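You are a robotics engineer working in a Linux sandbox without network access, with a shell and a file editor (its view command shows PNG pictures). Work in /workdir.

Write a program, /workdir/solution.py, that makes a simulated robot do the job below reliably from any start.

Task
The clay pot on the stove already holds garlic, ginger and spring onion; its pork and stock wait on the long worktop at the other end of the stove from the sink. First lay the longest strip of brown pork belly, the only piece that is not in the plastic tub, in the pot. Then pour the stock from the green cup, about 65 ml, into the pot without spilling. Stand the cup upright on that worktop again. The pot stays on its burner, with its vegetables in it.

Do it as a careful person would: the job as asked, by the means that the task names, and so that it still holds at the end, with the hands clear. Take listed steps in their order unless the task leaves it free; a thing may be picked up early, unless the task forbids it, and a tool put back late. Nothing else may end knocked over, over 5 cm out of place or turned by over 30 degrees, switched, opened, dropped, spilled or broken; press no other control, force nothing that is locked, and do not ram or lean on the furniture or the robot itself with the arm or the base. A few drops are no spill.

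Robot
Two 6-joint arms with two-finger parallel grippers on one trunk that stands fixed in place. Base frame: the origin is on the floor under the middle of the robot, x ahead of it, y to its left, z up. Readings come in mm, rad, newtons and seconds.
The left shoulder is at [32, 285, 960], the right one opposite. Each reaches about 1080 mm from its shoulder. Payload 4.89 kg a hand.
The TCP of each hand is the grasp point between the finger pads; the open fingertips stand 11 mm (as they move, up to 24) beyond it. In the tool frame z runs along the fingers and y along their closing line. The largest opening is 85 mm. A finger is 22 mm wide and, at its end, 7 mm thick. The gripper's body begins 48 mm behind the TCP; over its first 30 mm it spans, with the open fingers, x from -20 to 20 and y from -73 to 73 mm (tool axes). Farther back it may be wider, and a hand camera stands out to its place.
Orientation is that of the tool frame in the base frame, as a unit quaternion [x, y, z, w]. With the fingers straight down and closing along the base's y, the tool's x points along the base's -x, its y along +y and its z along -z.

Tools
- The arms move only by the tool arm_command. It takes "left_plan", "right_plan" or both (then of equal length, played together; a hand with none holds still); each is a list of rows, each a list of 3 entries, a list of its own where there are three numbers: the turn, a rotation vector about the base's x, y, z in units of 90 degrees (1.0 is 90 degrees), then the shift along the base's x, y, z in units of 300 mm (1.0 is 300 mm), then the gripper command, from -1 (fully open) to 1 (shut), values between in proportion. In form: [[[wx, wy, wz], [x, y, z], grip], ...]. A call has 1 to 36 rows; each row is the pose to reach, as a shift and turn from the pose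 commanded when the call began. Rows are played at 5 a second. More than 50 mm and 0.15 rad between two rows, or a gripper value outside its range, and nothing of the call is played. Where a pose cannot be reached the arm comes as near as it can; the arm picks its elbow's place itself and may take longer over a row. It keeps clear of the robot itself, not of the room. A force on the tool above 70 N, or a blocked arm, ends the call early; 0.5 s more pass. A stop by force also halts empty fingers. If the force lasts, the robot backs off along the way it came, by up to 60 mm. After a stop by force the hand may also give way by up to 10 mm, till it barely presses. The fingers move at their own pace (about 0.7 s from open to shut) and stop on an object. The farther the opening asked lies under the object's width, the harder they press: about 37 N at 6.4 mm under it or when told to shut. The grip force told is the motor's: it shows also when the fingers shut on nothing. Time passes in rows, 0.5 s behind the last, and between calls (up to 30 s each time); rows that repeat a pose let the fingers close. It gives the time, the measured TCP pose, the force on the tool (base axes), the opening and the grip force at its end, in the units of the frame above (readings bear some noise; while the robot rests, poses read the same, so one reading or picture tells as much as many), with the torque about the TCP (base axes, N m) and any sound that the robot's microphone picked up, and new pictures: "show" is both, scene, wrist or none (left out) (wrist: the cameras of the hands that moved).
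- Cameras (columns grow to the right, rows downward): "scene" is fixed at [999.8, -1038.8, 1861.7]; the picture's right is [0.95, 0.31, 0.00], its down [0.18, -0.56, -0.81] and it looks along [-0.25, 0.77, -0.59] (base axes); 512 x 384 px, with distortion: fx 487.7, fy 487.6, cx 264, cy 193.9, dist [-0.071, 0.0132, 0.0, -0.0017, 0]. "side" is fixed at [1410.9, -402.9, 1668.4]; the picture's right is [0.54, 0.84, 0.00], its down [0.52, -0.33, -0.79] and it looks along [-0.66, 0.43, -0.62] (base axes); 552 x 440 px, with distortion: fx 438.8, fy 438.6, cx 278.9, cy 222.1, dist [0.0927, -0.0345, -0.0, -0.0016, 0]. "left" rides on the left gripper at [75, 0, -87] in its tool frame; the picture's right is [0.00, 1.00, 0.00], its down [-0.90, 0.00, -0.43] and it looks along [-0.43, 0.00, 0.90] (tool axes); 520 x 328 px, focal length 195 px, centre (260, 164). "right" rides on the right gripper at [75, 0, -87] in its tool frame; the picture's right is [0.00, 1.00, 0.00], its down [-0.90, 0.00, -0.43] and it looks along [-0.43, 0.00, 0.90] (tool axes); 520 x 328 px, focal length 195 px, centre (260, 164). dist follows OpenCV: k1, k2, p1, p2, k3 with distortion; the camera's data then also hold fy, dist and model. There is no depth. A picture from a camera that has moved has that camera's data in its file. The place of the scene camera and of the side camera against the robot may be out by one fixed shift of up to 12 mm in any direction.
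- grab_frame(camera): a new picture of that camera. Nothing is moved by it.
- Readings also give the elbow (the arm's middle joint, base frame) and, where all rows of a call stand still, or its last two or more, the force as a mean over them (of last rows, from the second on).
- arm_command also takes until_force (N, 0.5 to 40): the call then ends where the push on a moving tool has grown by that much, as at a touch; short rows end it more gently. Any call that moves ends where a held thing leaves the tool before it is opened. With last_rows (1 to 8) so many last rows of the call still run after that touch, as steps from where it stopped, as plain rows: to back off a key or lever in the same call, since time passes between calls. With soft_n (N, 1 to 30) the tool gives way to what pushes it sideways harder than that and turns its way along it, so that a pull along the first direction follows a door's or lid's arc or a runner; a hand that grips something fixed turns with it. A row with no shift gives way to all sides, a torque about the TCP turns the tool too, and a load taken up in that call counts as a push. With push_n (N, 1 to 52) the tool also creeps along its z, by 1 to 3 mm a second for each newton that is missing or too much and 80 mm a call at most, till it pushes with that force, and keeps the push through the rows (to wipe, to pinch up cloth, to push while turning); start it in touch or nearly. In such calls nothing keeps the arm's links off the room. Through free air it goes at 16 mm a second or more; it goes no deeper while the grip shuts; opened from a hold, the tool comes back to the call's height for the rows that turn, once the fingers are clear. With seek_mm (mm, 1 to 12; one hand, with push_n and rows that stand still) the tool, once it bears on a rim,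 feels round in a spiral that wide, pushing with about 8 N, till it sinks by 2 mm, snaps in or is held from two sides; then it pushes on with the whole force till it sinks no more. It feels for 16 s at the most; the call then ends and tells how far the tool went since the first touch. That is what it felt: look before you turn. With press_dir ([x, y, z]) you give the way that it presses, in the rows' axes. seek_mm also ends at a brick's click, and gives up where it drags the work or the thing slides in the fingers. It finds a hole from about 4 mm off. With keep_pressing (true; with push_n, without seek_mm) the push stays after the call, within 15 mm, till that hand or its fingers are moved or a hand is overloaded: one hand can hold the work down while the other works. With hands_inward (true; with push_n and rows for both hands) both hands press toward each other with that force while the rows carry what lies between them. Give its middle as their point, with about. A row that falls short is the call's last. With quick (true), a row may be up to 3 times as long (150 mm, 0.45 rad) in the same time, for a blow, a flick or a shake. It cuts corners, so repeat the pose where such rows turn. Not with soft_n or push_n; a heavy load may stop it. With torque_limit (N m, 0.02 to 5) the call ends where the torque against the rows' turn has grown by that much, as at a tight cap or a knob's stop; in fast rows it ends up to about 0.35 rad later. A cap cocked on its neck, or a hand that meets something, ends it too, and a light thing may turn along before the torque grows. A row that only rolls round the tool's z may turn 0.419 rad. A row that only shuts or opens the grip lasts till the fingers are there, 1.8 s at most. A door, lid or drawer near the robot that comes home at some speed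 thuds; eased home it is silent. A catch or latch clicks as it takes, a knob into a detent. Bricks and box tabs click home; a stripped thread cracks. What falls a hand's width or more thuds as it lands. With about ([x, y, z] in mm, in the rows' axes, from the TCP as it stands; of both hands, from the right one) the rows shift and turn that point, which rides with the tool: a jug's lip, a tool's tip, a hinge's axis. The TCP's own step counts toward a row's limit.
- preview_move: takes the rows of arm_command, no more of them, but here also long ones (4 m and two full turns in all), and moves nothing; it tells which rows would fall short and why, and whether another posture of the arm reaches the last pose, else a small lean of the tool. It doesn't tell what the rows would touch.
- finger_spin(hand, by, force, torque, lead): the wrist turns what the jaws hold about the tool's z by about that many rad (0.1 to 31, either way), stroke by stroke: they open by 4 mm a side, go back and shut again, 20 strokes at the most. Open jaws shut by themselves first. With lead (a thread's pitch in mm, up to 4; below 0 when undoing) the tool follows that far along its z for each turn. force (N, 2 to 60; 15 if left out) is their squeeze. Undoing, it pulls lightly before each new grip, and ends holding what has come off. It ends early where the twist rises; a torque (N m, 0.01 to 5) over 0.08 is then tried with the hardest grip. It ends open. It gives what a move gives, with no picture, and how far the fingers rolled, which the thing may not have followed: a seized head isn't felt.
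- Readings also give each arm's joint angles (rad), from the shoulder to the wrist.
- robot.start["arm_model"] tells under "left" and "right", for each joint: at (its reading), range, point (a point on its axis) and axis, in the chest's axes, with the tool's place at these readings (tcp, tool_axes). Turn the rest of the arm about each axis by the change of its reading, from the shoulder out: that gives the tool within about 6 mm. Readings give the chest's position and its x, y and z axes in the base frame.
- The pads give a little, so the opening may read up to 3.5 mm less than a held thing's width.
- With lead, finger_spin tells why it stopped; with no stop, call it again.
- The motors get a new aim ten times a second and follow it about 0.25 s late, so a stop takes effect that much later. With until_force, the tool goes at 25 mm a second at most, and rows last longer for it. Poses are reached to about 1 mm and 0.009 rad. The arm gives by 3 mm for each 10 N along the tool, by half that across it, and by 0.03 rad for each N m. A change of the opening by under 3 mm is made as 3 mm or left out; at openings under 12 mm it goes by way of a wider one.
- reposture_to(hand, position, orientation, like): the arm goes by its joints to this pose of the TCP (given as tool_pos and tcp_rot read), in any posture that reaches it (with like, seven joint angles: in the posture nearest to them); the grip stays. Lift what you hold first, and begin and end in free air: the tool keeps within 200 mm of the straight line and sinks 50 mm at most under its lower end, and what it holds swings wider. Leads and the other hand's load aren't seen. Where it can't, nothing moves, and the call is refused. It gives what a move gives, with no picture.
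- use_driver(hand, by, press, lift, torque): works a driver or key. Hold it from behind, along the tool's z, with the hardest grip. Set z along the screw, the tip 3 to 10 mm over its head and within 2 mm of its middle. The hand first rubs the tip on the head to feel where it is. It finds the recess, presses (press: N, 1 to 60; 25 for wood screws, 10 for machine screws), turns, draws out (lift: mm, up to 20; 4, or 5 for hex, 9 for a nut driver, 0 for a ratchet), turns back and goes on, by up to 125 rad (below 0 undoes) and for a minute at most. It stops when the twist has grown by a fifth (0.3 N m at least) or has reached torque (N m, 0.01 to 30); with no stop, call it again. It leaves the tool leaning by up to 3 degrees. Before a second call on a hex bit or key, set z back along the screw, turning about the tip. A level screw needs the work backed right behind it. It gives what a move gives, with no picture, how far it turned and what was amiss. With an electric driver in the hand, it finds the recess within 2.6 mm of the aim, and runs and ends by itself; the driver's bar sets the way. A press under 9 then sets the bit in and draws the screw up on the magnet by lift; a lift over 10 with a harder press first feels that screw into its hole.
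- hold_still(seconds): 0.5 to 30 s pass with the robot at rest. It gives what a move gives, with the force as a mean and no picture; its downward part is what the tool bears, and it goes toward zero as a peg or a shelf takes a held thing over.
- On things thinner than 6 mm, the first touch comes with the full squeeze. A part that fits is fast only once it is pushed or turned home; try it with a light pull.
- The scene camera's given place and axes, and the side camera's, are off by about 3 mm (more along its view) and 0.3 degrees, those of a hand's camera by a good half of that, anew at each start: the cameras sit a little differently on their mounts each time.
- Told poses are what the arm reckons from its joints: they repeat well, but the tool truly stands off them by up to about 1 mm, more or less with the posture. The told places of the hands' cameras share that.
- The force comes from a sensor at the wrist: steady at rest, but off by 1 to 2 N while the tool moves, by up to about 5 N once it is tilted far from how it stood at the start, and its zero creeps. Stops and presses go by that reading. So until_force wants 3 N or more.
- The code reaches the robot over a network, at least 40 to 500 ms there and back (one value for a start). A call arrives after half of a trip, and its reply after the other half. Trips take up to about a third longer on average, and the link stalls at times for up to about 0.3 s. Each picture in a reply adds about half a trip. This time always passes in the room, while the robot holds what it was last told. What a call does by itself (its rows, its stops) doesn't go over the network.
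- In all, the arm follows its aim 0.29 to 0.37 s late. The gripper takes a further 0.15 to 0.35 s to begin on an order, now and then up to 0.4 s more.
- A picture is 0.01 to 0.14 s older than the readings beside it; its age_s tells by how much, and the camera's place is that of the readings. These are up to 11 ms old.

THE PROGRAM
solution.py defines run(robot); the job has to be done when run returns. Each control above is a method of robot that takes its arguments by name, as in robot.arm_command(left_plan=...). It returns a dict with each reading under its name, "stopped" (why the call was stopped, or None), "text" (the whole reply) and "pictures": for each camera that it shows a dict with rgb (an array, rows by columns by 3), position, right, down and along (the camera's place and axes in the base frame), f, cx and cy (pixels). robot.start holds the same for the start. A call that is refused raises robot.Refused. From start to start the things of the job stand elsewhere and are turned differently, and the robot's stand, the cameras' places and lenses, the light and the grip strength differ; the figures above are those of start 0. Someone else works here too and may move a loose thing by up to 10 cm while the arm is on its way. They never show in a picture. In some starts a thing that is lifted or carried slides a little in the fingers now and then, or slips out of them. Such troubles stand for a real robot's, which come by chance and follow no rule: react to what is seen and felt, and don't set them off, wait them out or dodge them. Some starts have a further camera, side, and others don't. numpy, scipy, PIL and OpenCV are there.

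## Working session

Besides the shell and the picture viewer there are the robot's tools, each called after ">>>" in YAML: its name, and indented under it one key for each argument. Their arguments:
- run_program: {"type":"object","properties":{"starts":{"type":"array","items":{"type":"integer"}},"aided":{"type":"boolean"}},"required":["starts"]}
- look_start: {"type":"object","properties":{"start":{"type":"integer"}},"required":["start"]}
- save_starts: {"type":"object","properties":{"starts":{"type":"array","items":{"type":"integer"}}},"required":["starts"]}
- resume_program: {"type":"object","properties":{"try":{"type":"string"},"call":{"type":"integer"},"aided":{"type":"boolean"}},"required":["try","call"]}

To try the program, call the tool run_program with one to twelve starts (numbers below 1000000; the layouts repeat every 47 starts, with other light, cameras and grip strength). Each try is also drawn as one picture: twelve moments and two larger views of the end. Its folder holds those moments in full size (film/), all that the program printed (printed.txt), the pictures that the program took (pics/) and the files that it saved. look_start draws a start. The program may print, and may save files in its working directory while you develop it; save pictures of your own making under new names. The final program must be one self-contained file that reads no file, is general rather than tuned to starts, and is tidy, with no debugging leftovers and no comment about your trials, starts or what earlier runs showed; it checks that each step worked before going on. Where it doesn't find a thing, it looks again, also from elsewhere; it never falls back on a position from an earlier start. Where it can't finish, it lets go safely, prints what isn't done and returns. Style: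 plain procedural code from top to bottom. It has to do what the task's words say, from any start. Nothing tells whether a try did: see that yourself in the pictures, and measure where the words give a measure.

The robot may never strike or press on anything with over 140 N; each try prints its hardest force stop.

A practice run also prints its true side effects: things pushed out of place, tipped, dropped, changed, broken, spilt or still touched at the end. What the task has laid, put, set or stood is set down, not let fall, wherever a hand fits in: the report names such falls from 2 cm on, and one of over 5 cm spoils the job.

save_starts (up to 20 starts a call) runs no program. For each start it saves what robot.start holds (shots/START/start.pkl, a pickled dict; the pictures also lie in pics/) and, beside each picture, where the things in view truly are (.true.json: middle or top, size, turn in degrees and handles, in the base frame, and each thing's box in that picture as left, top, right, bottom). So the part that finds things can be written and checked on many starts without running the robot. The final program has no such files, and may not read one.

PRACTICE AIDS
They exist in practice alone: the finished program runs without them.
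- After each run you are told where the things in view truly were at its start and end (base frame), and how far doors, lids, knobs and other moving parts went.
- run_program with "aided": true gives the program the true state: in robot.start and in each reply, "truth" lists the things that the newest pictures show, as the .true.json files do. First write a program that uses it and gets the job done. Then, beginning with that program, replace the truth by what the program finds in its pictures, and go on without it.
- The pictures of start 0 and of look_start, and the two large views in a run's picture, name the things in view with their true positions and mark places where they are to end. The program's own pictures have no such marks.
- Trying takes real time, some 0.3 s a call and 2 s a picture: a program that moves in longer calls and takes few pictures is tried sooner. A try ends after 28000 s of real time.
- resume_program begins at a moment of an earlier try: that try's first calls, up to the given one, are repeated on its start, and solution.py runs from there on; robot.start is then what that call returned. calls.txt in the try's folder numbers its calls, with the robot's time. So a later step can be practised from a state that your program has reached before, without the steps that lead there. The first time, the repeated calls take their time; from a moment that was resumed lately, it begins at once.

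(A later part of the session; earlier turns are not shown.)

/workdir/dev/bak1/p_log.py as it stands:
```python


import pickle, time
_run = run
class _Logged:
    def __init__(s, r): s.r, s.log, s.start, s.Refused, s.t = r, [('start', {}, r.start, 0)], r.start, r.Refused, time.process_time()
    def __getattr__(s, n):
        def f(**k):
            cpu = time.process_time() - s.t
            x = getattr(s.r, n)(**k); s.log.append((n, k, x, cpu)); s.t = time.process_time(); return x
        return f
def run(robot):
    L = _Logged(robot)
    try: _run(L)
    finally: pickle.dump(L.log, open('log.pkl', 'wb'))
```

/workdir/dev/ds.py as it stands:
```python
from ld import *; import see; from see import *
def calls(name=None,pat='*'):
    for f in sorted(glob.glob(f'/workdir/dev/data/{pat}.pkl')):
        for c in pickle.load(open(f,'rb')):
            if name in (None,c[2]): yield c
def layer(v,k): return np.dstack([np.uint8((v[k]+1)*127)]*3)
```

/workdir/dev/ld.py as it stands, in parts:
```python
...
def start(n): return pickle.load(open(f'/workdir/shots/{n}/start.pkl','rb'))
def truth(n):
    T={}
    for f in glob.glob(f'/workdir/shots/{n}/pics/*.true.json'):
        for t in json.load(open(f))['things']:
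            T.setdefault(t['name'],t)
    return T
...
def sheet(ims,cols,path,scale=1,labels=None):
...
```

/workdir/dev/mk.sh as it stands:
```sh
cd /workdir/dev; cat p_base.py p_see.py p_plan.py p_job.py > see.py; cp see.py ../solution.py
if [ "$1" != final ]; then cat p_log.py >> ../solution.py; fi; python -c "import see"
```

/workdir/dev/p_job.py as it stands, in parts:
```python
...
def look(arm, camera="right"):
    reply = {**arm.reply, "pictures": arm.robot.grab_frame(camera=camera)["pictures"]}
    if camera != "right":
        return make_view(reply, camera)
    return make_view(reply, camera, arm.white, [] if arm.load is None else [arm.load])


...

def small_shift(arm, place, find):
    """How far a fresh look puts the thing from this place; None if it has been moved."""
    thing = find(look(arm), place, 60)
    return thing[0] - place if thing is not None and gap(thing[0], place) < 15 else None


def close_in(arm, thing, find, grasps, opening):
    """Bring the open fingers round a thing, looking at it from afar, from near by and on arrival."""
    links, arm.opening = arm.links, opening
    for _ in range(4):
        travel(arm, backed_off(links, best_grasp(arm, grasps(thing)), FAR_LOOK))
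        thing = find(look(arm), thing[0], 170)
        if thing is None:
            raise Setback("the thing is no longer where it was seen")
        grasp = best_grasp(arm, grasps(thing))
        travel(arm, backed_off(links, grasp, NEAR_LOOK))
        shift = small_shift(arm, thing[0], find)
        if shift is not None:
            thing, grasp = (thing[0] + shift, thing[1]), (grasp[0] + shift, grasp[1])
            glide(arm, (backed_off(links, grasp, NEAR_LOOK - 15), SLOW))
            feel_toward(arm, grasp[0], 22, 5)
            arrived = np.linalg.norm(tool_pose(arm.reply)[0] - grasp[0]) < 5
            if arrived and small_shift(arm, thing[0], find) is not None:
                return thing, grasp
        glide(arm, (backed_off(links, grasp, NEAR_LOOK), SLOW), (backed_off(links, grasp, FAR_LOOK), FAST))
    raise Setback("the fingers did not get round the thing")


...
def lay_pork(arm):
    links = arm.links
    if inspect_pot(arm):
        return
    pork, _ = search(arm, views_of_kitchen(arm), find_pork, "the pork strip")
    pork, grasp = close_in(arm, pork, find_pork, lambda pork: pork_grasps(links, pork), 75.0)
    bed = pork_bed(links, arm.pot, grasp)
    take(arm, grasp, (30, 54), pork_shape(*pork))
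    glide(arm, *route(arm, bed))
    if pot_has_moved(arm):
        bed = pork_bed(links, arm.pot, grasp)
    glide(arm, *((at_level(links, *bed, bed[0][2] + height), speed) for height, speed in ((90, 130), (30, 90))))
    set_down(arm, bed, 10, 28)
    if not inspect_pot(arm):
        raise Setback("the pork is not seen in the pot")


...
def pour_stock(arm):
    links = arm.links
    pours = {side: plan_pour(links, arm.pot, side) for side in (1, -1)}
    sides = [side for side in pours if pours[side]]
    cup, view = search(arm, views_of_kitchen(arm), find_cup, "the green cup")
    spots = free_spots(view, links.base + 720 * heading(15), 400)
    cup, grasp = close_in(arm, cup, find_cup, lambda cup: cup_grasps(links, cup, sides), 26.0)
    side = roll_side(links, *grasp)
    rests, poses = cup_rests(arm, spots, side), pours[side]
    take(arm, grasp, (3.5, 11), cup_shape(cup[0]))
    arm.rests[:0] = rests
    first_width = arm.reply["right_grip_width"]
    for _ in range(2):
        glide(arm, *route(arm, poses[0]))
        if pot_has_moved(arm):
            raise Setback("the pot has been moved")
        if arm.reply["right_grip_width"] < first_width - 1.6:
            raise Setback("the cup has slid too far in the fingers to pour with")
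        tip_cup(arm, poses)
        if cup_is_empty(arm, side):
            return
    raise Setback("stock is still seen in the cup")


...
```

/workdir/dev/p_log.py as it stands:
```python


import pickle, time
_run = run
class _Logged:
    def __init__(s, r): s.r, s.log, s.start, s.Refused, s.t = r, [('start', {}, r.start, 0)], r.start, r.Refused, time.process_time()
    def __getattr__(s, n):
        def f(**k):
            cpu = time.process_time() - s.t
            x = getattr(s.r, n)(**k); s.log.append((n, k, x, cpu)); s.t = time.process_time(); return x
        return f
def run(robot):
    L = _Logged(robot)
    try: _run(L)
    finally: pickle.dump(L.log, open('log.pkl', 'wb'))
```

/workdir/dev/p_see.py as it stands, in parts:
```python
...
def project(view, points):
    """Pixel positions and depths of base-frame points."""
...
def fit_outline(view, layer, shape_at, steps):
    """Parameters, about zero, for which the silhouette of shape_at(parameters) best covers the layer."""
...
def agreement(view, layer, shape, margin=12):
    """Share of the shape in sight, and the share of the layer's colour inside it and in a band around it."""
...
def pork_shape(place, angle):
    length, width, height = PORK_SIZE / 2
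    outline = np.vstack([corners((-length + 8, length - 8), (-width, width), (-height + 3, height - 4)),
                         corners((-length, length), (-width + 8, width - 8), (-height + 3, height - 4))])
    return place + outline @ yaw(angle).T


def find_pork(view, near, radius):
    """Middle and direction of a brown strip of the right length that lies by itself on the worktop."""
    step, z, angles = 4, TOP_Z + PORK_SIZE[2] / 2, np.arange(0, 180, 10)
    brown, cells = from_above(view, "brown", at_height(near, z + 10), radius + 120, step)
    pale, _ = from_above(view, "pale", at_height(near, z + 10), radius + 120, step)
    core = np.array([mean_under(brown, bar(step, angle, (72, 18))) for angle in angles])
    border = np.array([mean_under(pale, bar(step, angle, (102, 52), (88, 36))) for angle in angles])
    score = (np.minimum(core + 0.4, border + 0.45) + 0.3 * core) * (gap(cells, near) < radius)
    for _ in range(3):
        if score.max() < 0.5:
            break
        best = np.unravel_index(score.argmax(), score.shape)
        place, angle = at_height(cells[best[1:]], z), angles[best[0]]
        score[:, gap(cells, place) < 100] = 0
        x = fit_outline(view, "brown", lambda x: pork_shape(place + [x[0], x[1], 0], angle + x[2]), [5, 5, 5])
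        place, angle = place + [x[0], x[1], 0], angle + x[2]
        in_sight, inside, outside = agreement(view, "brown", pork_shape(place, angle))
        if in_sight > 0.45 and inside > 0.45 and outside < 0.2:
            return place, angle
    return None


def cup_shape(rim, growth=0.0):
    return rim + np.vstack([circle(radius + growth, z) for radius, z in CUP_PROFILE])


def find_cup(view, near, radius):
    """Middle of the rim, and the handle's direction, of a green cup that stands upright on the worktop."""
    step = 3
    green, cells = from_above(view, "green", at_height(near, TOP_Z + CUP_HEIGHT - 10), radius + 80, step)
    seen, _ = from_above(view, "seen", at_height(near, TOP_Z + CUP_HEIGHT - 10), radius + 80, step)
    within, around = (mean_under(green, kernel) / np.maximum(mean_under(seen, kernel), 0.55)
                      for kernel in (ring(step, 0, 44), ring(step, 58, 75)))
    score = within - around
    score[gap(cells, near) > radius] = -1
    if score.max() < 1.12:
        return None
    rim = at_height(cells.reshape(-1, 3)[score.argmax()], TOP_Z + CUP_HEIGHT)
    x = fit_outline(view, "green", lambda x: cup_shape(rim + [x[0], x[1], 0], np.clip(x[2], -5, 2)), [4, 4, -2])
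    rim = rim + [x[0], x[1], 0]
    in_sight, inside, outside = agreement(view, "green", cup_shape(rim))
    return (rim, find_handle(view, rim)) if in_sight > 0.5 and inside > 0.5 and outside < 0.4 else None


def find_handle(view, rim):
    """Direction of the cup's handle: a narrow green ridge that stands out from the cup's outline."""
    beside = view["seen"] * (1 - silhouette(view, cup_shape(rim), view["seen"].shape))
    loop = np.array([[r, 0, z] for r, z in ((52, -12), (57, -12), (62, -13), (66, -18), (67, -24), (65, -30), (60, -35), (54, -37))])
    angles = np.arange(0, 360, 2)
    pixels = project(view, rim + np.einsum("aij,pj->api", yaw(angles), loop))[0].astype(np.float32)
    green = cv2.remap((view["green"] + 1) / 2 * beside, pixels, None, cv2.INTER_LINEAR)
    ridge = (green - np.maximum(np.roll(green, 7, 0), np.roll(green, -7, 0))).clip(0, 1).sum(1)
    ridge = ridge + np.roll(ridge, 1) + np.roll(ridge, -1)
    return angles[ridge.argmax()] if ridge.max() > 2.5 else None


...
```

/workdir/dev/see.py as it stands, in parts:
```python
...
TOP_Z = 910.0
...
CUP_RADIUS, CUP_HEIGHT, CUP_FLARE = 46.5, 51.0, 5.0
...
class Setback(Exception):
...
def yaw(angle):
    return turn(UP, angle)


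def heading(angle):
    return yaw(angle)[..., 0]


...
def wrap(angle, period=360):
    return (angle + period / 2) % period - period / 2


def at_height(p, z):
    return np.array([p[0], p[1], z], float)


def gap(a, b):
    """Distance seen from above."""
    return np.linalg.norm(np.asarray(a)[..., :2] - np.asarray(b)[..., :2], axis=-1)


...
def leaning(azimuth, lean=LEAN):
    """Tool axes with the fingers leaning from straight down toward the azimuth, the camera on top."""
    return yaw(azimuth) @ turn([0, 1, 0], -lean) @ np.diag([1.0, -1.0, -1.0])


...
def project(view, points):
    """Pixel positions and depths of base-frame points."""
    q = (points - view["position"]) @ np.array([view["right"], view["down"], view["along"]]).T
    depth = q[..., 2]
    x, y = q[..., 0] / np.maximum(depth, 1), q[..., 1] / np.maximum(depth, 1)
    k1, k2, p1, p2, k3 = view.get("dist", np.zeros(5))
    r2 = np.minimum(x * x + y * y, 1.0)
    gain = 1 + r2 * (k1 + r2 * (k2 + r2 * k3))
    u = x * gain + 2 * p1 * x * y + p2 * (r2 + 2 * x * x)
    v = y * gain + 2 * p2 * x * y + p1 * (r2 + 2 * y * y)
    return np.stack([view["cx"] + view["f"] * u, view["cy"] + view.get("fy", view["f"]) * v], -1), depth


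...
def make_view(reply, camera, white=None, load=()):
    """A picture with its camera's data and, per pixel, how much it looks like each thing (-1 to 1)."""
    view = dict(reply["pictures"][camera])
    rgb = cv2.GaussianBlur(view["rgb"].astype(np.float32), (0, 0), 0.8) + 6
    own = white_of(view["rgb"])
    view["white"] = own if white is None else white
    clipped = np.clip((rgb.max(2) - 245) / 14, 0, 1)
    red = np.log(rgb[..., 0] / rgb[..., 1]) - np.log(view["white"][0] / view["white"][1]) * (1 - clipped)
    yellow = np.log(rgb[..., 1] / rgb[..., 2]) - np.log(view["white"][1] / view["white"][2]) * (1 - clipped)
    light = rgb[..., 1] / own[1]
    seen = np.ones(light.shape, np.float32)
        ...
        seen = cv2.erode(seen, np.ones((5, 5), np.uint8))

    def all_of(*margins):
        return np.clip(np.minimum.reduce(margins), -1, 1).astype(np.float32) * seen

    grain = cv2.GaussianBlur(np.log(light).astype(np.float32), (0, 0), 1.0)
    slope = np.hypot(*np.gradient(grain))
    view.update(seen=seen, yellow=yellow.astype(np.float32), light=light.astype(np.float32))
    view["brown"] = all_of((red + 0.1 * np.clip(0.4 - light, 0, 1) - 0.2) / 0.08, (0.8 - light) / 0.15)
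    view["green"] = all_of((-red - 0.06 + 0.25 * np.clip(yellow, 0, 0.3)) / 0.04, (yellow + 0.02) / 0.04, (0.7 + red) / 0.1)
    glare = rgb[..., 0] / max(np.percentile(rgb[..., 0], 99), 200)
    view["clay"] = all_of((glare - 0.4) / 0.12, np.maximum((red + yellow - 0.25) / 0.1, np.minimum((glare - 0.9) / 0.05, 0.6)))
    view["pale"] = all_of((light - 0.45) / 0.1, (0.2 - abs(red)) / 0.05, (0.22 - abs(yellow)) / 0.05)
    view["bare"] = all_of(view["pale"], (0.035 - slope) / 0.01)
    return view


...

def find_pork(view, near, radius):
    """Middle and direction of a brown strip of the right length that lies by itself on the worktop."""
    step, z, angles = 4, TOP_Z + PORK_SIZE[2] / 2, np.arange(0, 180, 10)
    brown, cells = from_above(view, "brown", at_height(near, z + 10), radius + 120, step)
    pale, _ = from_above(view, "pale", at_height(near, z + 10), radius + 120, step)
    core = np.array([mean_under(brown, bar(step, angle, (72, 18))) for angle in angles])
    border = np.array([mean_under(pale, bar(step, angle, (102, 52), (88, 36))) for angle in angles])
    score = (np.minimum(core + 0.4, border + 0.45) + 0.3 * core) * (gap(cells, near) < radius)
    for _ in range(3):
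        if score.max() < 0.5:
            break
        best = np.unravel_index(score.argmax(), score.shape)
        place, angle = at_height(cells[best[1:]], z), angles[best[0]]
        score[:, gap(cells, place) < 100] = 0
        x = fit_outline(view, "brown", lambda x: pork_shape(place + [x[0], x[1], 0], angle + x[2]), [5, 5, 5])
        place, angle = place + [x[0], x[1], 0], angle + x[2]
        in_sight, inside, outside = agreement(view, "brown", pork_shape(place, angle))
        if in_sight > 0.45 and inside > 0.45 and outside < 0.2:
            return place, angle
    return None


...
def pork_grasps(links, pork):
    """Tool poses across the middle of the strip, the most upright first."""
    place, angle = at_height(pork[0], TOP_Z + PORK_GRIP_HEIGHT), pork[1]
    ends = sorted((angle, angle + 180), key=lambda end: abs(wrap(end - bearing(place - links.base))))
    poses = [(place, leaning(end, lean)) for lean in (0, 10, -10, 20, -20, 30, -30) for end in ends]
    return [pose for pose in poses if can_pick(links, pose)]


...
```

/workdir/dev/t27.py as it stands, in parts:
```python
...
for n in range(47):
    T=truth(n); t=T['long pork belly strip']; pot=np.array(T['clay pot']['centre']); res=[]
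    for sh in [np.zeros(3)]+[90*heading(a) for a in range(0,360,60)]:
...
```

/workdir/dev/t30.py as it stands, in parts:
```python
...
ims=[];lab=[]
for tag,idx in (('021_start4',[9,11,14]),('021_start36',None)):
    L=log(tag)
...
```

```bash
cd /workdir/dev && python - <<'EOF'
s=open('p_see.py').read()
s=s.replace('''    view["brown"] = all_of((red + 0.1 * np.clip(0.4 - light, 0, 1) - 0.2) / 0.08, (0.8 - light) / 0.15)
''','''    sheen = np.minimum((0.4 - light) / 0.2, -0.2)
    view["brown"] = all_of(np.maximum((red + 0.1 * np.clip(0.4 - light, 0, 1) - 0.2) / 0.08, sheen), (0.8 - light) / 0.15)
''')
open('p_see.py','w').write(s)
s=open('p_plan.py').read()
s=s.replace('''    poses = [(place, leaning(end, lean)) for lean in (0, 10, -10, 20, -20, 30, -30) for end in ends]
''','''    poses = [(place, leaning(end + skew, lean))
             for skew in (0, 10, -10) for lean in (0, 10, -10, 20, 30, 40) for end in ends]
''')
open('p_plan.py','w').write(s)
EOF
sh mk.sh; cat > t25.py <<'EOF'
from t20 import *
import collections, types, sys
from multiprocessing import Pool
src=open('see.py').read()
def variant(*subs):
    s=src
    for a,b in subs:
        assert a in s,a
        s=s.replace(a,b)
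    m=types.ModuleType('m'); exec(s,m.__dict__); return m
S='np.minimum((0.4 - light) / 0.2, -0.2)'
V=[variant((S,'-1')),variant(),variant((S,'np.minimum((0.45 - light) / 0.2, -0.05)')),variant((S,'np.minimum((0.4 - light) / 0.2, -0.4)'))]
C=list(calls('find_pork'))
C=[c for k,c in enumerate(C) if not c[0].startswith('021') or c[1]<60]
def one(job):
    if job[0]=='start':
        _,n,cam=job; va=(start(n),cam); a=(np.array([755,-234,0]),620); ref=np.array(truth(n)['long pork belly strip']['centre']); key=cam
    else:
        tag,i,_,va,a,x=C[job[1]]; ref=None if x is None else x[0]; z=va[0]['pictures'][va[1]]['position'][2]
        t=np.array(truth(int(tag.split('start')[1])%47)['long pork belly strip']['centre'])
        if (ref is not None and gap(ref,t)<9) or tag in('021_start4','021_start36'): ref=t
        key='look' if z>1300 else 'far' if z>1180 else 'near' if z>1080 else 'arr'; job=(tag[1:3]+'_'+tag[9:],i)
    res=[m.find_pork(m.make_view(*va),*a) for m in V]
    if ref is None: return 'odd',(job,key,[None if p is None else p[0][:2].round().astype(int).tolist() for p in res])
    return key,([np.nan if p is None else gap(p[0],ref) for p in res],job)
jobs=[('start',n,c) for n in range(60) for c in start(n)['pictures'] if c!='left']+[('run',k) for k in range(len(C))]
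R=collections.defaultdict(list)
with Pool(2) as P:
    for x in P.map(one,jobs): R[x[0]].append(x[1])
for k,w in R.items():
    if k=='odd':
        for x in w: print(x)
        continue
    v=np.array([x[0] for x in w]); print(k,len(v),'missed',np.isnan(v).sum(0),'median',np.nanmedian(v,0).round(1),'p95',np.nanpercentile(v,95,0).round(1),'>30',(v>30).sum(0))
    if k in('look','far','near','arr'): print([(x[1],np.round(x[0]).tolist()) for x in w if not (np.array(x[0])<7).all()])
EOF
time python t25.py; python t27.py
```

```text
scene 60 missed [0 0 0 0] median [10.4 10.3 10.5 10.2] p95 [19.8 22.2 22.2 20.7] >30 [0 0 0 0]
right 60 missed [7 7 6 7] median [5.1 5.4 5.6 5.1] p95 [13.9 15.6 14.6 16.3] >30 [0 0 0 0]
side 60 missed [4 4 4 4] median [11.4  9.8  9.3  9.6] p95 [18.7 20.  19.1 18.5] >30 [0 0 0 0]
look 46 missed [0 0 0 0] median [4.2 5.2 5.9 5.4] p95 [10.  18.5 20.  17.1] >30 [2 2 2 2]
[(('10_101', 6), [3.0, 7.0, 7.0, 7.0]), (('10_114', 6), [3.0, 10.0, 10.0, 10.0]), (('10_119', 6), [0.0, 21.0, 21.0, 19.0]), (('10_119', 15), [1.0, 10.0, 16.0, 8.0]), (('11_143', 6), [8.0, 9.0, 9.0, 9.0]), (('11_149', 6), [6.0, 8.0, 11.0, 9.0]), (('11_155', 6), [369.0, 371.0, 372.0, 371.0]), (('11_155', 13), [370.0, 373.0, 374.0, 373.0]), (('11_155', 20), [10.0, 3.0, 4.0, 3.0]), (('11_169', 6), [6.0, 7.0, 8.0, 8.0]), (('11_181', 6), [3.0, 7.0, 7.0, 5.0]), (('20_151', 6), [4.0, 5.0, 8.0, 7.0]), (('20_152', 6), [5.0, 6.0, 6.0, 7.0]), (('20_8', 6), [7.0, 11.0, 12.0, 11.0]), (('21_4', 44), [5.0, 6.0, 7.0, 6.0]), (('21_8', 6), [8.0, 11.0, 12.0, 11.0])]
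far 61 missed [0 0 0 0] median [2.8 3.  3.4 2.6] p95 [7.3 8.9 8.9 7.4] >30 [0 0 0 0]
[(('10_114', 9), [2.0, 4.0, 9.0, 4.0]), (('10_114', 14), [1.0, 10.0, 11.0, 9.0]), (('10_135', 8), [7.0, 9.0, 7.0, 7.0]), (('10_138', 17), [0.0, 4.0, 9.0, 1.0]), (('11_143', 8), [10.0, 9.0, 8.0, 9.0]), (('11_155', 23), [2.0, 8.0, 9.0, 7.0]), (('11_160', 8), [8.0, 10.0, 11.0, 11.0]), (('20_8', 9), [8.0, 7.0, 5.0, 7.0])]
near 64 missed [0 0 0 0] median [1.4 1.6 1.6 1.3] p95 [6.7 6.5 6.6 6.6] >30 [1 0 0 0]
[(('10_114', 16), [8.0, 2.0, 2.0, 2.0]), (('11_155', 25), [0.0, 8.0, 8.0, 4.0]), (('21_36', 36), [167.0, 6.0, 6.0, 7.0]), (('21_36', 45), [7.0, 7.0, 7.0, 7.0])]
(('10_101', 11), 'near', [None, None, None, None])
(('10_119', 9), 'far', [[690, -203], [685, -194], [684, -193], [685, -194]])
(('10_138', 10), 'near', [[584, -378], [584, -377], [584, -377], [584, -377]])
(('11_151', 10), 'near', [[643, -160], [644, -161], [646, -162], [644, -160]])
(('11_151', 13), 'far', [[652, -159], [651, -158], [651, -157], [651, -158]])
(('11_151', 25), 'arr', [[648, -167], [647, -165], [648, -165], [648, -165]])
(('11_151', 33), 'arr', [[648, -166], [647, -166], [647, -165], [647, -166]])
(('11_151', 41), 'arr', [[649, -167], [648, -165], [647, -165], [647, -166]])
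(('11_151', 49), 'arr', [[648, -167], [647, -165], [647, -165], [647, -166]])
(('11_151', 62), 'arr', [[648, -166], [648, -166], [648, -165], [648, -166]])
(('11_151', 70), 'arr', [[648, -167], [647, -165], [647, -165], [647, -165]])
(('11_151', 78), 'arr', [[648, -166], [647, -165], [648, -165], [648, -165]])
(('11_151', 86), 'arr', [[648, -166], [647, -165], [647, -165], [647, -166]])
(('11_151', 99), 'arr', [[648, -166], [647, -165], [647, -165], [647, -165]])
(('11_151', 107), 'arr', [[648, -167], [648, -166], [648, -165], [647, -166]])
(('11_151', 115), 'arr', [[648, -166], [647, -165], [647, -165], [647, -165]])
(('11_151', 123), 'arr', [[648, -167], [647, -165], [647, -165], [647, -165]])
(('11_151', 136), 'arr', [[648, -167], [647, -166], [647, -165], [647, -166]])
(('11_151', 144), 'arr', [[648, -167], [648, -165], [648, -165], [648, -165]])
(('11_151', 152), 'arr', [[648, -166], [648, -165], [648, -165], [648, -165]])
(('11_151', 160), 'arr', [[648, -166], [648, -166], [648, -165], [648, -166]])
(('11_155', 8), 'far', [None, [719, -604], [719, -605], None])
(('11_155', 15), 'far', [None, [722, -597], [725, -596], [718, -602]])
arr 34 missed [11  5  1  6] median [3.3 3.9 3.5 4.5] p95 [7.2 7.2 7.3 7.3] >30 [0 0 1 0]
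[(('11_155', 28), [8.0, 8.0, 7.0, 7.0]), (('11_172', 14), [1.0, 0.0, 40.0, 0.0]), (('20_151', 13), [7.0, 7.0, 7.0, 7.0]), (('20_27', 14), [7.0, 7.0, 7.0, 7.0]), (('21_36', 11), [nan, 4.0, 4.0, 6.0]), (('21_36', 16), [nan, 5.0, 3.0, 5.0]), (('21_36', 21), [nan, 4.0, 3.0, 5.0]), (('21_36', 26), [nan, 5.0, 4.0, 6.0]), (('21_36', 47), [7.0, 7.0, 6.0, 7.0]), (('21_36', 50), [nan, nan, nan, nan]), (('21_36', 55), [nan, 5.0, 4.0, 5.0]), (('21_4', 14), [nan, nan, 1.0, nan]), (('21_4', 22), [nan, nan, 1.0, nan]), (('21_4', 30), [nan, 1.0, 1.0, nan]), (('21_4', 38), [nan, nan, 1.0, nan]), (('21_4', 52), [nan, nan, 1.0, nan])]
36 ['nobed', 'none', 'none', 'nobed']
[((954, 0, 18, 71, 15), 129), ((954, 10, 16, 70, 10), 8), ((954, 10, 20, 68, 15), 3), ((956, 0, 18, 71, 15), 37), ((956, 10, 16, 70, 10), 2), ((956, 10, 20, 68, 15), 3), ((1004, 0, 28, 62, 20), 295), ((1004, 10, 28, 60, 20), 4), ((1004, 10, 30, 58, 20), 9), ((1005, 0, 28, 62, 20), 28), ((1006, 0, 28, 62, 20), 28), ((1054, 0, 36, 52, 40), 86), ((1054, 10, 36, 50, 35), 3), ((1054, 10, 36, 50, 45), 9), ((1054, 20, 36, 40, 40), 1), ((1054, 20, 36, 45, 40), 2), ((1054, 30, 32, 24, 55), 1), ((1054, 30, 32, 41, 55), 4)]
real	3m22.622s
user	6m28.280s
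sys	0m6.808s
```

```bash
cd /workdir/dev && python - <<'EOF'
s=open('p_see.py').read()
s=s.replace('''    sheen = np.minimum((0.4 - light) / 0.2, -0.2)
    view["brown"] = all_of(np.maximum((red + 0.1 * np.clip(0.4 - light, 0, 1) - 0.2) / 0.08, sheen), (0.8 - light) / 0.15)
''','''    view["brown"] = all_of((red + 0.1 * np.clip(0.4 - light, 0, 1) - 0.2) / 0.08, (0.8 - light) / 0.15)
''')
s=s.replace('''def find_pork(view, near, radius):''','''def fit_pork(view, pork):
    """The strip's middle and direction made exact from a close guess; None if no strip lies there."""
    place, angle = pork
    x = fit_outline(view, "brown", lambda x: pork_shape(place + [x[0], x[1], 0], angle + x[2]), [5, 5, 5])
    pork = place + [x[0], x[1], 0], angle + x[2]
    in_sight, inside, outside = agreement(view, "brown", pork_shape(*pork))
    return pork if in_sight > 0.45 and inside > 0.45 and outside < 0.2 else None


def find_pork(view, near, radius):''')
s=s.replace('''        place, angle = at_height(cells[best[1:]], z), angles[best[0]]
        score[:, gap(cells, place) < 100] = 0
        x = fit_outline(view, "brown", lambda x: pork_shape(place + [x[0], x[1], 0], angle + x[2]), [5, 5, 5])
        place, angle = place + [x[0], x[1], 0], angle + x[2]
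        in_sight, inside, outside = agreement(view, "brown", pork_shape(place, angle))
        if in_sight > 0.45 and inside > 0.45 and outside < 0.2:
            return place, angle
    return None
''','''        pork = fit_pork(view, (at_height(cells[best[1:]], z), angles[best[0]]))
        if pork is not None:
            return pork
        score[:, gap(cells, cells[best[1:]]) < 100] = 0
    return None
''')
open('p_see.py','w').write(s)
EOF
sh mk.sh; cat > t31.py <<'EOF'
from t20 import *
import collections
from multiprocessing import Pool
C=[c for c in calls('find_pork') if c[4][1]==60 and (not c[0].startswith('021') or c[1]<60)and not (c[0]=='011_start151' and c[1]>45)]
def one(k):
    tag,i,_,va,a,x=C[k]; t=truth(int(tag.split('start')[1])%47)['long pork belly strip']; v=make_view(*va)
    ang=x[1] if x is not None else t['yaw']
    p=fit_pork(v,(at_height(a[0],934),ang))
    ag=agreement(v,'brown',pork_shape(*(p or (at_height(a[0],934),ang))))
    # displaced guesses: must be noticed
    bad=[]
    for d in (25,50,90):
        for h in range(0,360,45):
            g=at_height(a[0],934)+d*heading(ang+h); q=fit_pork(v,(g,ang))
            if q is not None and gap(q[0],g)<15: bad.append((d,h))
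    return tag[1:3]+'_'+tag[9:],i,int(v['position'][2]),None if p is None else (round(gap(p[0],a[0]),1),round(gap(p[0],t['centre']),1),round(wrap(p[1]-t['yaw'],180))),np.round(ag,2).tolist(),bad
with Pool(2) as P: R=P.map(one,range(len(C)))
for r in R:
    if r[3] is None or r[3][0]>7 or r[4][1]<.68 or r[4][2]>.12 or r[4][0]<.6 or r[5]: print(r)
print(len(R))
EOF
time python t31.py 2>&1 | sed 's/np.float64//g'
```

```text
('11_146', 12, 1114, ((56.1), (60.7), 0), [1.0299999713897705, 0.7300000190734863, 0.0], [(50, 225)])
('11_146', 20, 1059, ((7.6), (54.5), -1), [0.6100000143051147, 0.7900000214576721, 0.009999999776482582], [])
('11_149', 11, 1114, None, [1.0299999713897705, 0.0, 0.10000000149011612], [(90, 45)])
('11_149', 19, 1058, ((8.5), (76.8), -3), [0.6000000238418579, 0.8199999928474426, 0.0], [])
('11_151', 10, 1113, ((70.0), (69.1), -5), [0.5799999833106995, 0.8899999856948853, 0.09000000357627869], [])
('11_151', 25, 1058, ((8.2), (64.6), 1), [0.5899999737739563, 0.8600000143051147, 0.05000000074505806], [])
('11_151', 33, 1059, ((8.3), (65.0), 1), [0.6000000238418579, 0.8600000143051147, 0.05999999865889549], [])
('11_151', 41, 1058, ((8.6), (64.9), 1), [0.6000000238418579, 0.8500000238418579, 0.07000000029802322], [])
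('11_152', 13, 1059, ((9.4), (6.4), -2), [0.5899999737739563, 0.8199999928474426, 0.0], [])
('11_186', 13, 1058, ((8.0), (5.1), -1), [0.6100000143051147, 0.8100000023841858, 0.009999999776482582], [])
('20_10', 13, 1059, ((9.0), (7.1), -1), [0.6000000238418579, 0.8500000238418579, 0.0], [])
('20_151', 13, 1058, ((8.6), (7.2), -1), [0.5899999737739563, 0.8399999737739563, 0.0], [])
('20_152', 13, 1059, ((9.6), (6.6), -1), [0.6000000238418579, 0.8199999928474426, 0.0], [])
('20_27', 14, 1058, ((9.6), (7.1), -2), [0.5899999737739563, 0.7900000214576721, 0.009999999776482582], [])
('20_8', 14, 1059, ((9.4), (2.7), 0), [0.5899999737739563, 0.8100000023841858, 0.009999999776482582], [])
('21_141', 10, 1101, ((1.0), (2.7), -1), [1.0299999713897705, 0.75, 0.0], [(50, 0)])
('21_152', 13, 1031, ((1.4), (3.4), 1), [0.9200000166893005, 0.6499999761581421, 0.009999999776482582], [])
('21_36', 11, 1041, ((2.0), (5.0), 1), [1.0299999713897705, 0.5600000023841858, 0.009999999776482582], [])
('21_36', 16, 1042, ((0.9), (5.4), 2), [1.0299999713897705, 0.550000011920929, 0.019999999552965164], [])
('21_36', 21, 1042, ((1.2), (5.0), 3), [1.0299999713897705, 0.550000011920929, 0.009999999776482582], [])
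('21_36', 26, 1042, ((1.7), (5.4), 2), [1.0299999713897705, 0.550000011920929, 0.019999999552965164], [])
('21_36', 47, 1066, ((3.8), (6.6), 0), [1.0299999713897705, 0.5899999737739563, 0.019999999552965164], [])
('21_36', 50, 1000, ((3.4), (4.4), 0), [1.0, 0.5799999833106995, 0.029999999329447746], [(25, 90)])
('21_36', 55, 1043, ((0.8), (5.4), 3), [1.0299999713897705, 0.5400000214576721, 0.009999999776482582], [])
('21_4', 11, 1100, ((0.2), (1.4), -1), [1.0299999713897705, 0.699999988079071, 0.0], [(50, 0)])
('21_4', 14, 1031, ((1.2), (0.3), 0), [0.9200000166893005, 0.6299999952316284, 0.0], [])
('21_4', 22, 1031, ((1.2), (0.1), 0), [0.9200000166893005, 0.6399999856948853, 0.009999999776482582], [])
('21_4', 30, 1030, ((0.5), (1.0), -1), [0.9100000262260437, 0.6499999761581421, 0.0], [(25, 90)])
('21_4', 35, 1100, ((0.8), (1.5), -1), [1.0299999713897705, 0.699999988079071, 0.0], [(50, 0)])
('21_4', 38, 1031, ((1.4), (0.1), 0), [0.9200000166893005, 0.6399999856948853, 0.009999999776482582], [])
('21_4', 52, 1031, ((1.2), (0.2), 0), [0.9200000166893005, 0.6299999952316284, 0.0], [(25, 90)])
('21_5', 14, 1031, ((1.1), (0.5), 1), [0.9100000262260437, 0.7900000214576721, 0.009999999776482582], [(50, 0)])
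('21_8', 14, 1030, ((0.5), (2.8), 0), [0.9100000262260437, 0.7900000214576721, 0.009999999776482582], [(50, 180)])
71
real	0m27.952s
user	0m53.638s
sys	0m0.732s
```

```bash
cd /workdir/dev && python - <<'EOF'
s=open('t25.py').read()
a=s.index("S='np.min"); b=s.index("C=list(calls")
s=s[:a]+"S='if score.max() < 0.5:'\nV=[variant(),variant((S,'if score.max() < 0.25:')),variant((S,'if score.max() < 0.0:'))]\n"+s[b:]
s=s.replace("C=[c for k,c in enumerate(C) if not c[0].startswith('021') or c[1]<60]","C=[c for k,c in enumerate(C) if (not c[0].startswith('021') or c[1]<60) and not (c[0]=='011_start151' and c[1]>45)]")
open('t25.py','w').write(s)
EOF
time python t25.py
```

```text
scene 60 missed [0 0 0] median [10.4 10.4 10.4] p95 [19.8 19.8 19.8] >30 [0 0 0]
right 60 missed [7 7 7] median [5.1 5.1 5.1] p95 [13.9 13.9 13.9] >30 [0 0 0]
side 60 missed [4 4 4] median [11.4 11.4 11.4] p95 [18.7 18.7 18.7] >30 [0 0 0]
look 43 missed [0 0 0] median [4.1 4.1 4.1] p95 [10.3 10.3 10.3] >30 [2 2 2]
[(('11_143', 6), [8.0, 8.0, 8.0]), (('11_155', 6), [369.0, 369.0, 369.0]), (('11_155', 13), [370.0, 370.0, 370.0]), (('11_155', 20), [10.0, 10.0, 10.0]), (('21_8', 6), [8.0, 8.0, 8.0])]
far 49 missed [0 0 0] median [3.8 3.8 3.8] p95 [7.4 7.4 7.4] >30 [0 0 0]
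[(('10_135', 8), [7.0, 7.0, 7.0]), (('11_143', 8), [10.0, 10.0, 10.0]), (('11_160', 8), [8.0, 8.0, 8.0]), (('20_8', 9), [8.0, 8.0, 8.0])]
near 51 missed [0 0 0] median [2. 2. 2.] p95 [6.9 6.9 6.9] >30 [1 1 1]
[(('10_114', 16), [8.0, 8.0, 8.0]), (('21_36', 36), [167.0, 167.0, 167.0])]
(('10_101', 11), 'near', [None, None, None])
(('10_119', 9), 'far', [[690, -203], [690, -203], [690, -203]])
(('10_138', 10), 'near', [[584, -378], [584, -378], [584, -378]])
(('11_151', 10), 'near', [[643, -160], [643, -160], [643, -160]])
(('11_151', 13), 'far', [[652, -159], [652, -159], [652, -159]])
(('11_151', 25), 'arr', [[648, -167], [648, -167], [648, -167]])
(('11_151', 33), 'arr', [[648, -166], [648, -166], [648, -166]])
(('11_151', 41), 'arr', [[649, -167], [649, -167], [649, -167]])
(('11_155', 8), 'far', [None, [714, -598], [714, -598]])
(('11_155', 15), 'far', [None, [714, -597], [714, -597]])
arr 34 missed [11  5  0] median [3.3 5.1 5.3] p95 [ 7.2  7.5 23.6] >30 [0 1 1]
[(('11_155', 28), [8.0, 8.0, 8.0]), (('20_151', 13), [7.0, 7.0, 7.0]), (('20_27', 14), [7.0, 7.0, 7.0]), (('21_36', 11), [nan, 5.0, 5.0]), (('21_36', 16), [nan, 6.0, 6.0]), (('21_36', 21), [nan, 5.0, 5.0]), (('21_36', 26), [nan, 6.0, 6.0]), (('21_36', 50), [nan, 36.0, 36.0]), (('21_36', 55), [nan, 6.0, 6.0]), (('21_4', 14), [nan, nan, 24.0]), (('21_4', 22), [nan, nan, 22.0]), (('21_4', 30), [nan, nan, 18.0]), (('21_4', 38), [nan, nan, 18.0]), (('21_4', 52), [nan, nan, 23.0])]
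real	2m14.011s
user	4m20.158s
sys	0m4.219s
```

```bash
cd /workdir/dev && python - <<'EOF'
s=open('p_see.py').read()
s=s.replace('''    place, angle = pork
    x = fit_outline(view, "brown", lambda x: pork_shape(place + [x[0], x[1], 0], angle + x[2]), [5, 5, 5])
    pork = place + [x[0], x[1], 0], angle + x[2]
    in_sight, inside, outside = agreement(view, "brown", pork_shape(*pork))
    return pork if in_sight > 0.45 and inside > 0.45 and outside < 0.2 else None
''','''    def moved(x):
        return pork[0] + yaw(pork[1]) @ [x[0], x[1], 0], pork[1] + x[2]

    best = moved(fit_outline(view, "brown", lambda x: pork_shape(*moved(x)), [25, 8, 5]))
    in_sight, inside, outside = agreement(view, "brown", pork_shape(*best))
    return best if in_sight > 0.45 and inside > 0.45 and outside < 0.2 else None
''')
open('p_see.py','w').write(s)
EOF
sh mk.sh; sed -i 's/np.round(ag,2).tolist()/[round(float(a),2) for a in ag]/; s/r\[3\]\[0\]>7 or r\[4\]\[1\]<.68/r[3][0]>10 or r[4][1]<.6/; s/r\[4\]\[0\]<.6/r[4][0]<.5/' t31.py; python t31.py 2>&1 | sed 's/np.float64//g'; sed -i "s/^V=.*/V=[variant()]/" t25.py; python t25.py | cut -c1-260 | grep -v "^(('11_151"
```

```text
('11_146', 12, 1114, ((56.4), (61.0), 1), [1.03, 0.73, 0.0], [(50, 225)])
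('11_149', 11, 1114, ((83.5), (78.3), 2), [0.45, 0.77, 0.03], [(90, 45)])
('11_151', 10, 1113, ((70.0), (69.1), -5), [0.58, 0.89, 0.09], [])
('21_36', 11, 1041, ((2.6), (5.2), 1), [1.03, 0.56, 0.02], [])
('21_36', 16, 1042, ((2.5), (5.2), 1), [1.03, 0.55, 0.01], [])
('21_36', 21, 1042, ((2.8), (5.6), 0), [1.03, 0.55, 0.02], [])
('21_36', 26, 1042, ((1.1), (5.5), 3), [1.03, 0.55, 0.02], [])
('21_36', 47, 1066, ((4.0), (7.0), 0), [1.03, 0.59, 0.03], [])
('21_36', 50, 1000, ((2.9), (4.4), -1), [1.01, 0.58, 0.03], [])
('21_36', 55, 1043, ((2.3), (5.2), 1), [1.03, 0.55, 0.01], [])
('21_5', 14, 1031, ((1.2), (0.5), 1), [0.91, 0.79, 0.01], [(50, 0)])
71
scene 60 missed [0] median [11.] p95 [19.6] >30 [0]
right 60 missed [7] median [5.8] p95 [15.1] >30 [0]
side 60 missed [4] median [11.] p95 [18.6] >30 [0]
look 43 missed [0] median [4.5] p95 [8.6] >30 [2]
[(('11_143', 6), [9.0]), (('11_146', 7), [7.0]), (('11_155', 6), [367.0]), (('11_155', 13), [370.0]), (('20_8', 6), [7.0])]
far 49 missed [0] median [2.9] p95 [8.2] >30 [0]
[(('10_119', 18), [7.0]), (('10_135', 8), [8.0]), (('11_143', 8), [9.0]), (('11_160', 8), [9.0]), (('20_8', 9), [8.0])]
near 51 missed [0] median [2.2] p95 [6.9] >30 [1]
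[(('10_114', 16), [8.0]), (('21_36', 36), [167.0]), (('21_36', 45), [7.0])]
(('10_101', 11), 'near', [None])
(('10_119', 9), 'far', [[690, -203]])
(('10_138', 10), 'near', [[584, -378]])
(('11_155', 8), 'far', [None])
(('11_155', 15), 'far', [None])
arr 34 missed [11] median [3.2] p95 [7.3] >30 [0]
[(('11_155', 28), [8.0]), (('20_151', 13), [7.0]), (('20_27', 14), [7.0]), (('21_36', 11), [nan]), (('21_36', 16), [nan]), (('21_36', 21), [nan]), (('21_36', 26), [nan]), (('21_36', 50), [nan]), (('21_36', 55), [nan]), (('21_4', 14), [nan]), (('21_4', 22), [na
```

```bash
cd /workdir/dev && python - <<'EOF'
s=open('p_see.py').read()
s=s.replace('''def find_cup(view, near, radius):''','''def fit_cup(view, cup):
    """The middle of the cup's rim made exact from a close guess; None if no upright cup stands there."""
    x = fit_outline(view, "green", lambda x: cup_shape(cup[0] + [x[0], x[1], 0], np.clip(x[2], -5, 2)), [8, 8, -2])
    rim = cup[0] + [x[0], x[1], 0]
    in_sight, inside, outside = agreement(view, "green", cup_shape(rim))
    return (rim, find_handle(view, rim)) if in_sight > 0.5 and inside > 0.5 and outside < 0.4 else None


def find_cup(view, near, radius):''')
a=s.index('''    if score.max() < 1.12:'''); b=s.index('def find_handle')
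s=s[:a]+'''    rim = at_height(cells.reshape(-1, 3)[score.argmax()], TOP_Z + CUP_HEIGHT)
    return fit_cup(view, (rim, None)) if score.max() > 1.12 else None


'''+s[b:]
open('p_see.py','w').write(s)
s=open('p_job.py').read()
s=s.replace('''def small_shift(arm, place, find):
    """How far a fresh look puts the thing from this place; None if it has been moved."""
    thing = find(look(arm), place, 60)
    return thing[0] - place if thing is not None and gap(thing[0], place) < 15 else None
''','''def small_shift(arm, thing, fit):
    """How far a fresh look puts the thing from its known place; None if it has been moved."""
    fresh = fit(look(arm), thing)
    return fresh[0] - thing[0] if fresh is not None and gap(fresh[0], thing[0]) < 15 else None
''')
s=s.replace('def close_in(arm, thing, find, grasps, opening):','def close_in(arm, thing, find, fit, grasps, opening):')
s=s.replace('small_shift(arm, thing[0], find)','small_shift(arm, thing, fit)')
s=s.replace('close_in(arm, pork, find_pork, lambda','close_in(arm, pork, find_pork, fit_pork, lambda')
s=s.replace('close_in(arm, cup, find_cup, lambda','close_in(arm, cup, find_cup, fit_cup, lambda')
open('p_job.py','w').write(s)
EOF
sh mk.sh; cat > t32.py <<'EOF'
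from t20 import *
from multiprocessing import Pool
C=[c for c in calls('find_cup')]
def one(k):
    tag,i,_,va,a,x=C[k]; v=make_view(*va); name=tag[1:3]+'_'+tag[9:]
    if a[1]!=60:
        p=find_cup(v,*a)
        return name,i,'find',(x is None,p is None) if x is None or p is None else round(gap(p[0],x[0]),1),[]
    p=fit_cup(v,(at_height(a[0],961),None))
    bad=[]
    for d in (25,50,90):
        for h in range(0,360,90):
            g=at_height(a[0],961)+d*heading(h); q=fit_cup(v,(g,None))
            if q is not None and gap(q[0],g)<15: bad.append((d,h))
    return name,i,'fit',(x is None,p is None) if x is None or p is None else round(gap(p[0],x[0]),1),bad
with Pool(2) as P: R=P.map(one,range(len(C)))
for r in R:
    if isinstance(r[3],tuple) or r[3]>1.5 or r[4]: print(r)
print(len(R))
c=[c for c in calls('find_pork','021_start36') if c[1]==36][0]; v=make_view(*c[3]); print(c[4],c[5],find_pork(v,*c[4]))
im=v['rgb'].copy(); cv2.polylines(im,[cv2.convexHull(project(v,pork_shape(*c[5]))[0].astype(np.int32))],True,(0,255,0))
print(agreement(v,'brown',pork_shape(*c[5])))
sheet([im,layer(v,'brown')],2,'/tmp/a.png',1)
EOF
python t32.py 2>&1 | sed 's/np.float64//g'
```

```text
('10_107', 24, 'find', (True, False), [])
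('10_107', 26, 'find', (1.6), [])
('10_107', 28, 'find', (2.5), [])
('10_107', 30, 'find', (2.5), [])
('10_107', 46, 'find', (3.4), [])
('10_114', 31, 'find', (1.8), [])
('10_114', 51, 'find', (2.7), [])
('10_119', 35, 'find', (1.7), [])
('10_119', 55, 'find', (2.1), [])
('10_130', 26, 'find', (5.0), [])
('10_135', 29, 'find', (True, False), [])
('10_135', 31, 'find', (3.6), [])
('10_135', 51, 'find', (2.4), [])
('10_138', 33, 'find', (True, False), [])
('10_138', 35, 'find', (3.1), [])
('10_138', 37, 'find', (True, False), [])
('10_138', 39, 'find', (2.4), [])
('10_138', 41, 'find', (2.1), [])
('10_138', 43, 'find', (True, False), [])
('10_138', 46, 'find', (2.4), [])
('10_138', 48, 'find', (1.9), [])
('10_138', 50, 'find', (3.9), [])
('10_138', 66, 'find', (2.3), [])
('10_95', 25, 'find', (2.7), [])
('11_146', 33, 'find', (2.1), [])
('20_151', 24, 'find', (2.7), [])
149
(array([876.58645834, -44.32929825, 934.        ]), 170) (array([1017.23229124,   39.35213769,  934.        ]), (71.1722905145684)) (array([1016.58176012,   39.35188124,  934.        ]), (70.49980224501732))
(np.float32(1.048322), np.float32(0.59563214), np.float32(0.16359626))
```

View /tmp/a.png

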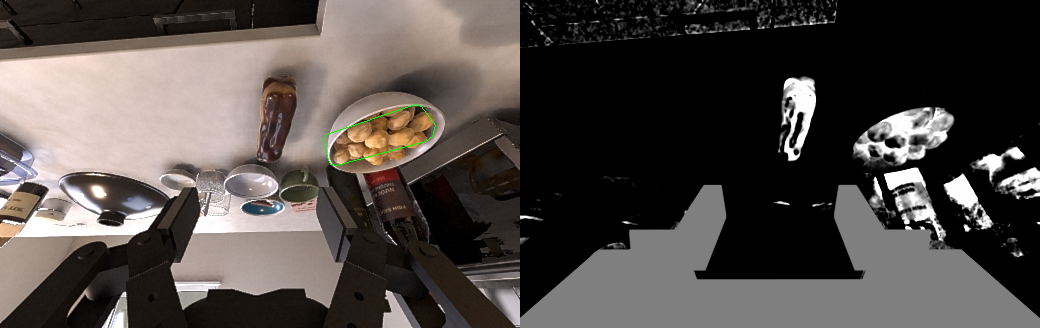

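```bash
cd /workdir/dev && python - <<'EOF'
s=open('p_see.py').read()
s=s.replace('''    view["brown"] = all_of((red + 0.1 * np.clip(0.4 - light, 0, 1) - 0.2) / 0.08, (0.8 - light) / 0.15)
''','''    redness = red + 0.1 * np.clip(0.4 - light, 0, 1)
    view["brown"] = all_of((redness - np.maximum(0.2, 0.5 * yellow)) / 0.08, (0.8 - light) / 0.15)
''')
open('p_see.py','w').write(s)
EOF
sh mk.sh; sed -i "s/^V=.*/S='0.5 \* yellow'\nV=[variant((S,'0')),variant(),variant((S,'0.65 * yellow'))]/" t25.py; python t25.py | cut -c1-360 | grep -v "^(('11_151"; python - <<'EOF'
from t20 import *
ims=[]
for tag,i in (('021_start36',36),('021_start36',6),('021_start4',6),('021_start8',9)):
    c=[c for c in calls('find_pork',tag) if c[1]==i][0]; v=make_view(*c[3]); ims+=[v['rgb'],layer(v,'brown')]
sheet(ims,4,'/tmp/a.png',.7)
EOF
```

```text
scene 60 missed [0 0 0] median [11. 11. 11.] p95 [19.6 19.6 19.6] >30 [0 0 0]
right 60 missed [7 7 7] median [5.8 5.8 5.8] p95 [15.1 15.1 15.1] >30 [0 0 0]
side 60 missed [4 4 4] median [11. 11. 11.] p95 [18.6 18.6 18.6] >30 [0 0 0]
look 43 missed [0 0 0] median [4.5 4.5 4.5] p95 [8.6 8.6 8.6] >30 [2 2 2]
[(('11_143', 6), [9.0, 9.0, 9.0]), (('11_146', 7), [7.0, 7.0, 7.0]), (('11_155', 6), [367.0, 367.0, 367.0]), (('11_155', 13), [370.0, 370.0, 370.0]), (('20_8', 6), [7.0, 7.0, 7.0])]
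far 49 missed [0 0 0] median [2.9 2.9 2.9] p95 [8.2 8.2 8.2] >30 [0 0 0]
[(('10_119', 18), [7.0, 7.0, 7.0]), (('10_135', 8), [8.0, 8.0, 8.0]), (('11_143', 8), [9.0, 9.0, 9.0]), (('11_160', 8), [9.0, 9.0, 9.0]), (('20_8', 9), [8.0, 8.0, 8.0])]
near 51 missed [0 0 0] median [2.2 2.2 2.2] p95 [6.9 6.6 6.8] >30 [1 0 0]
[(('10_114', 16), [8.0, 8.0, 8.0]), (('21_36', 36), [167.0, 7.0, 7.0]), (('21_36', 45), [7.0, 7.0, 7.0])]
(('10_101', 11), 'near', [None, None, None])
(('10_119', 9), 'far', [[690, -203], [690, -203], [690, -203]])
(('10_138', 10), 'near', [[584, -378], [584, -378], [584, -378]])
(('11_155', 8), 'far', [None, None, None])
(('11_155', 15), 'far', [None, None, None])
arr 34 missed [11 11 11] median [3.2 3.2 3.2] p95 [7.3 7.3 7.3] >30 [0 0 0]
[(('11_155', 28), [8.0, 8.0, 8.0]), (('20_151', 13), [7.0, 7.0, 7.0]), (('20_27', 14), [7.0, 7.0, 7.0]), (('21_36', 11), [nan, nan, nan]), (('21_36', 16), [nan, nan, nan]), (('21_36', 21), [nan, nan, nan]), (('21_36', 26), [nan, nan, nan]), (('21_36', 50), [nan, nan, nan]), (('21_36', 55), [nan, nan, nan]), (('21_4', 14), [nan, nan, nan]), (('21_4', 22), [na
```

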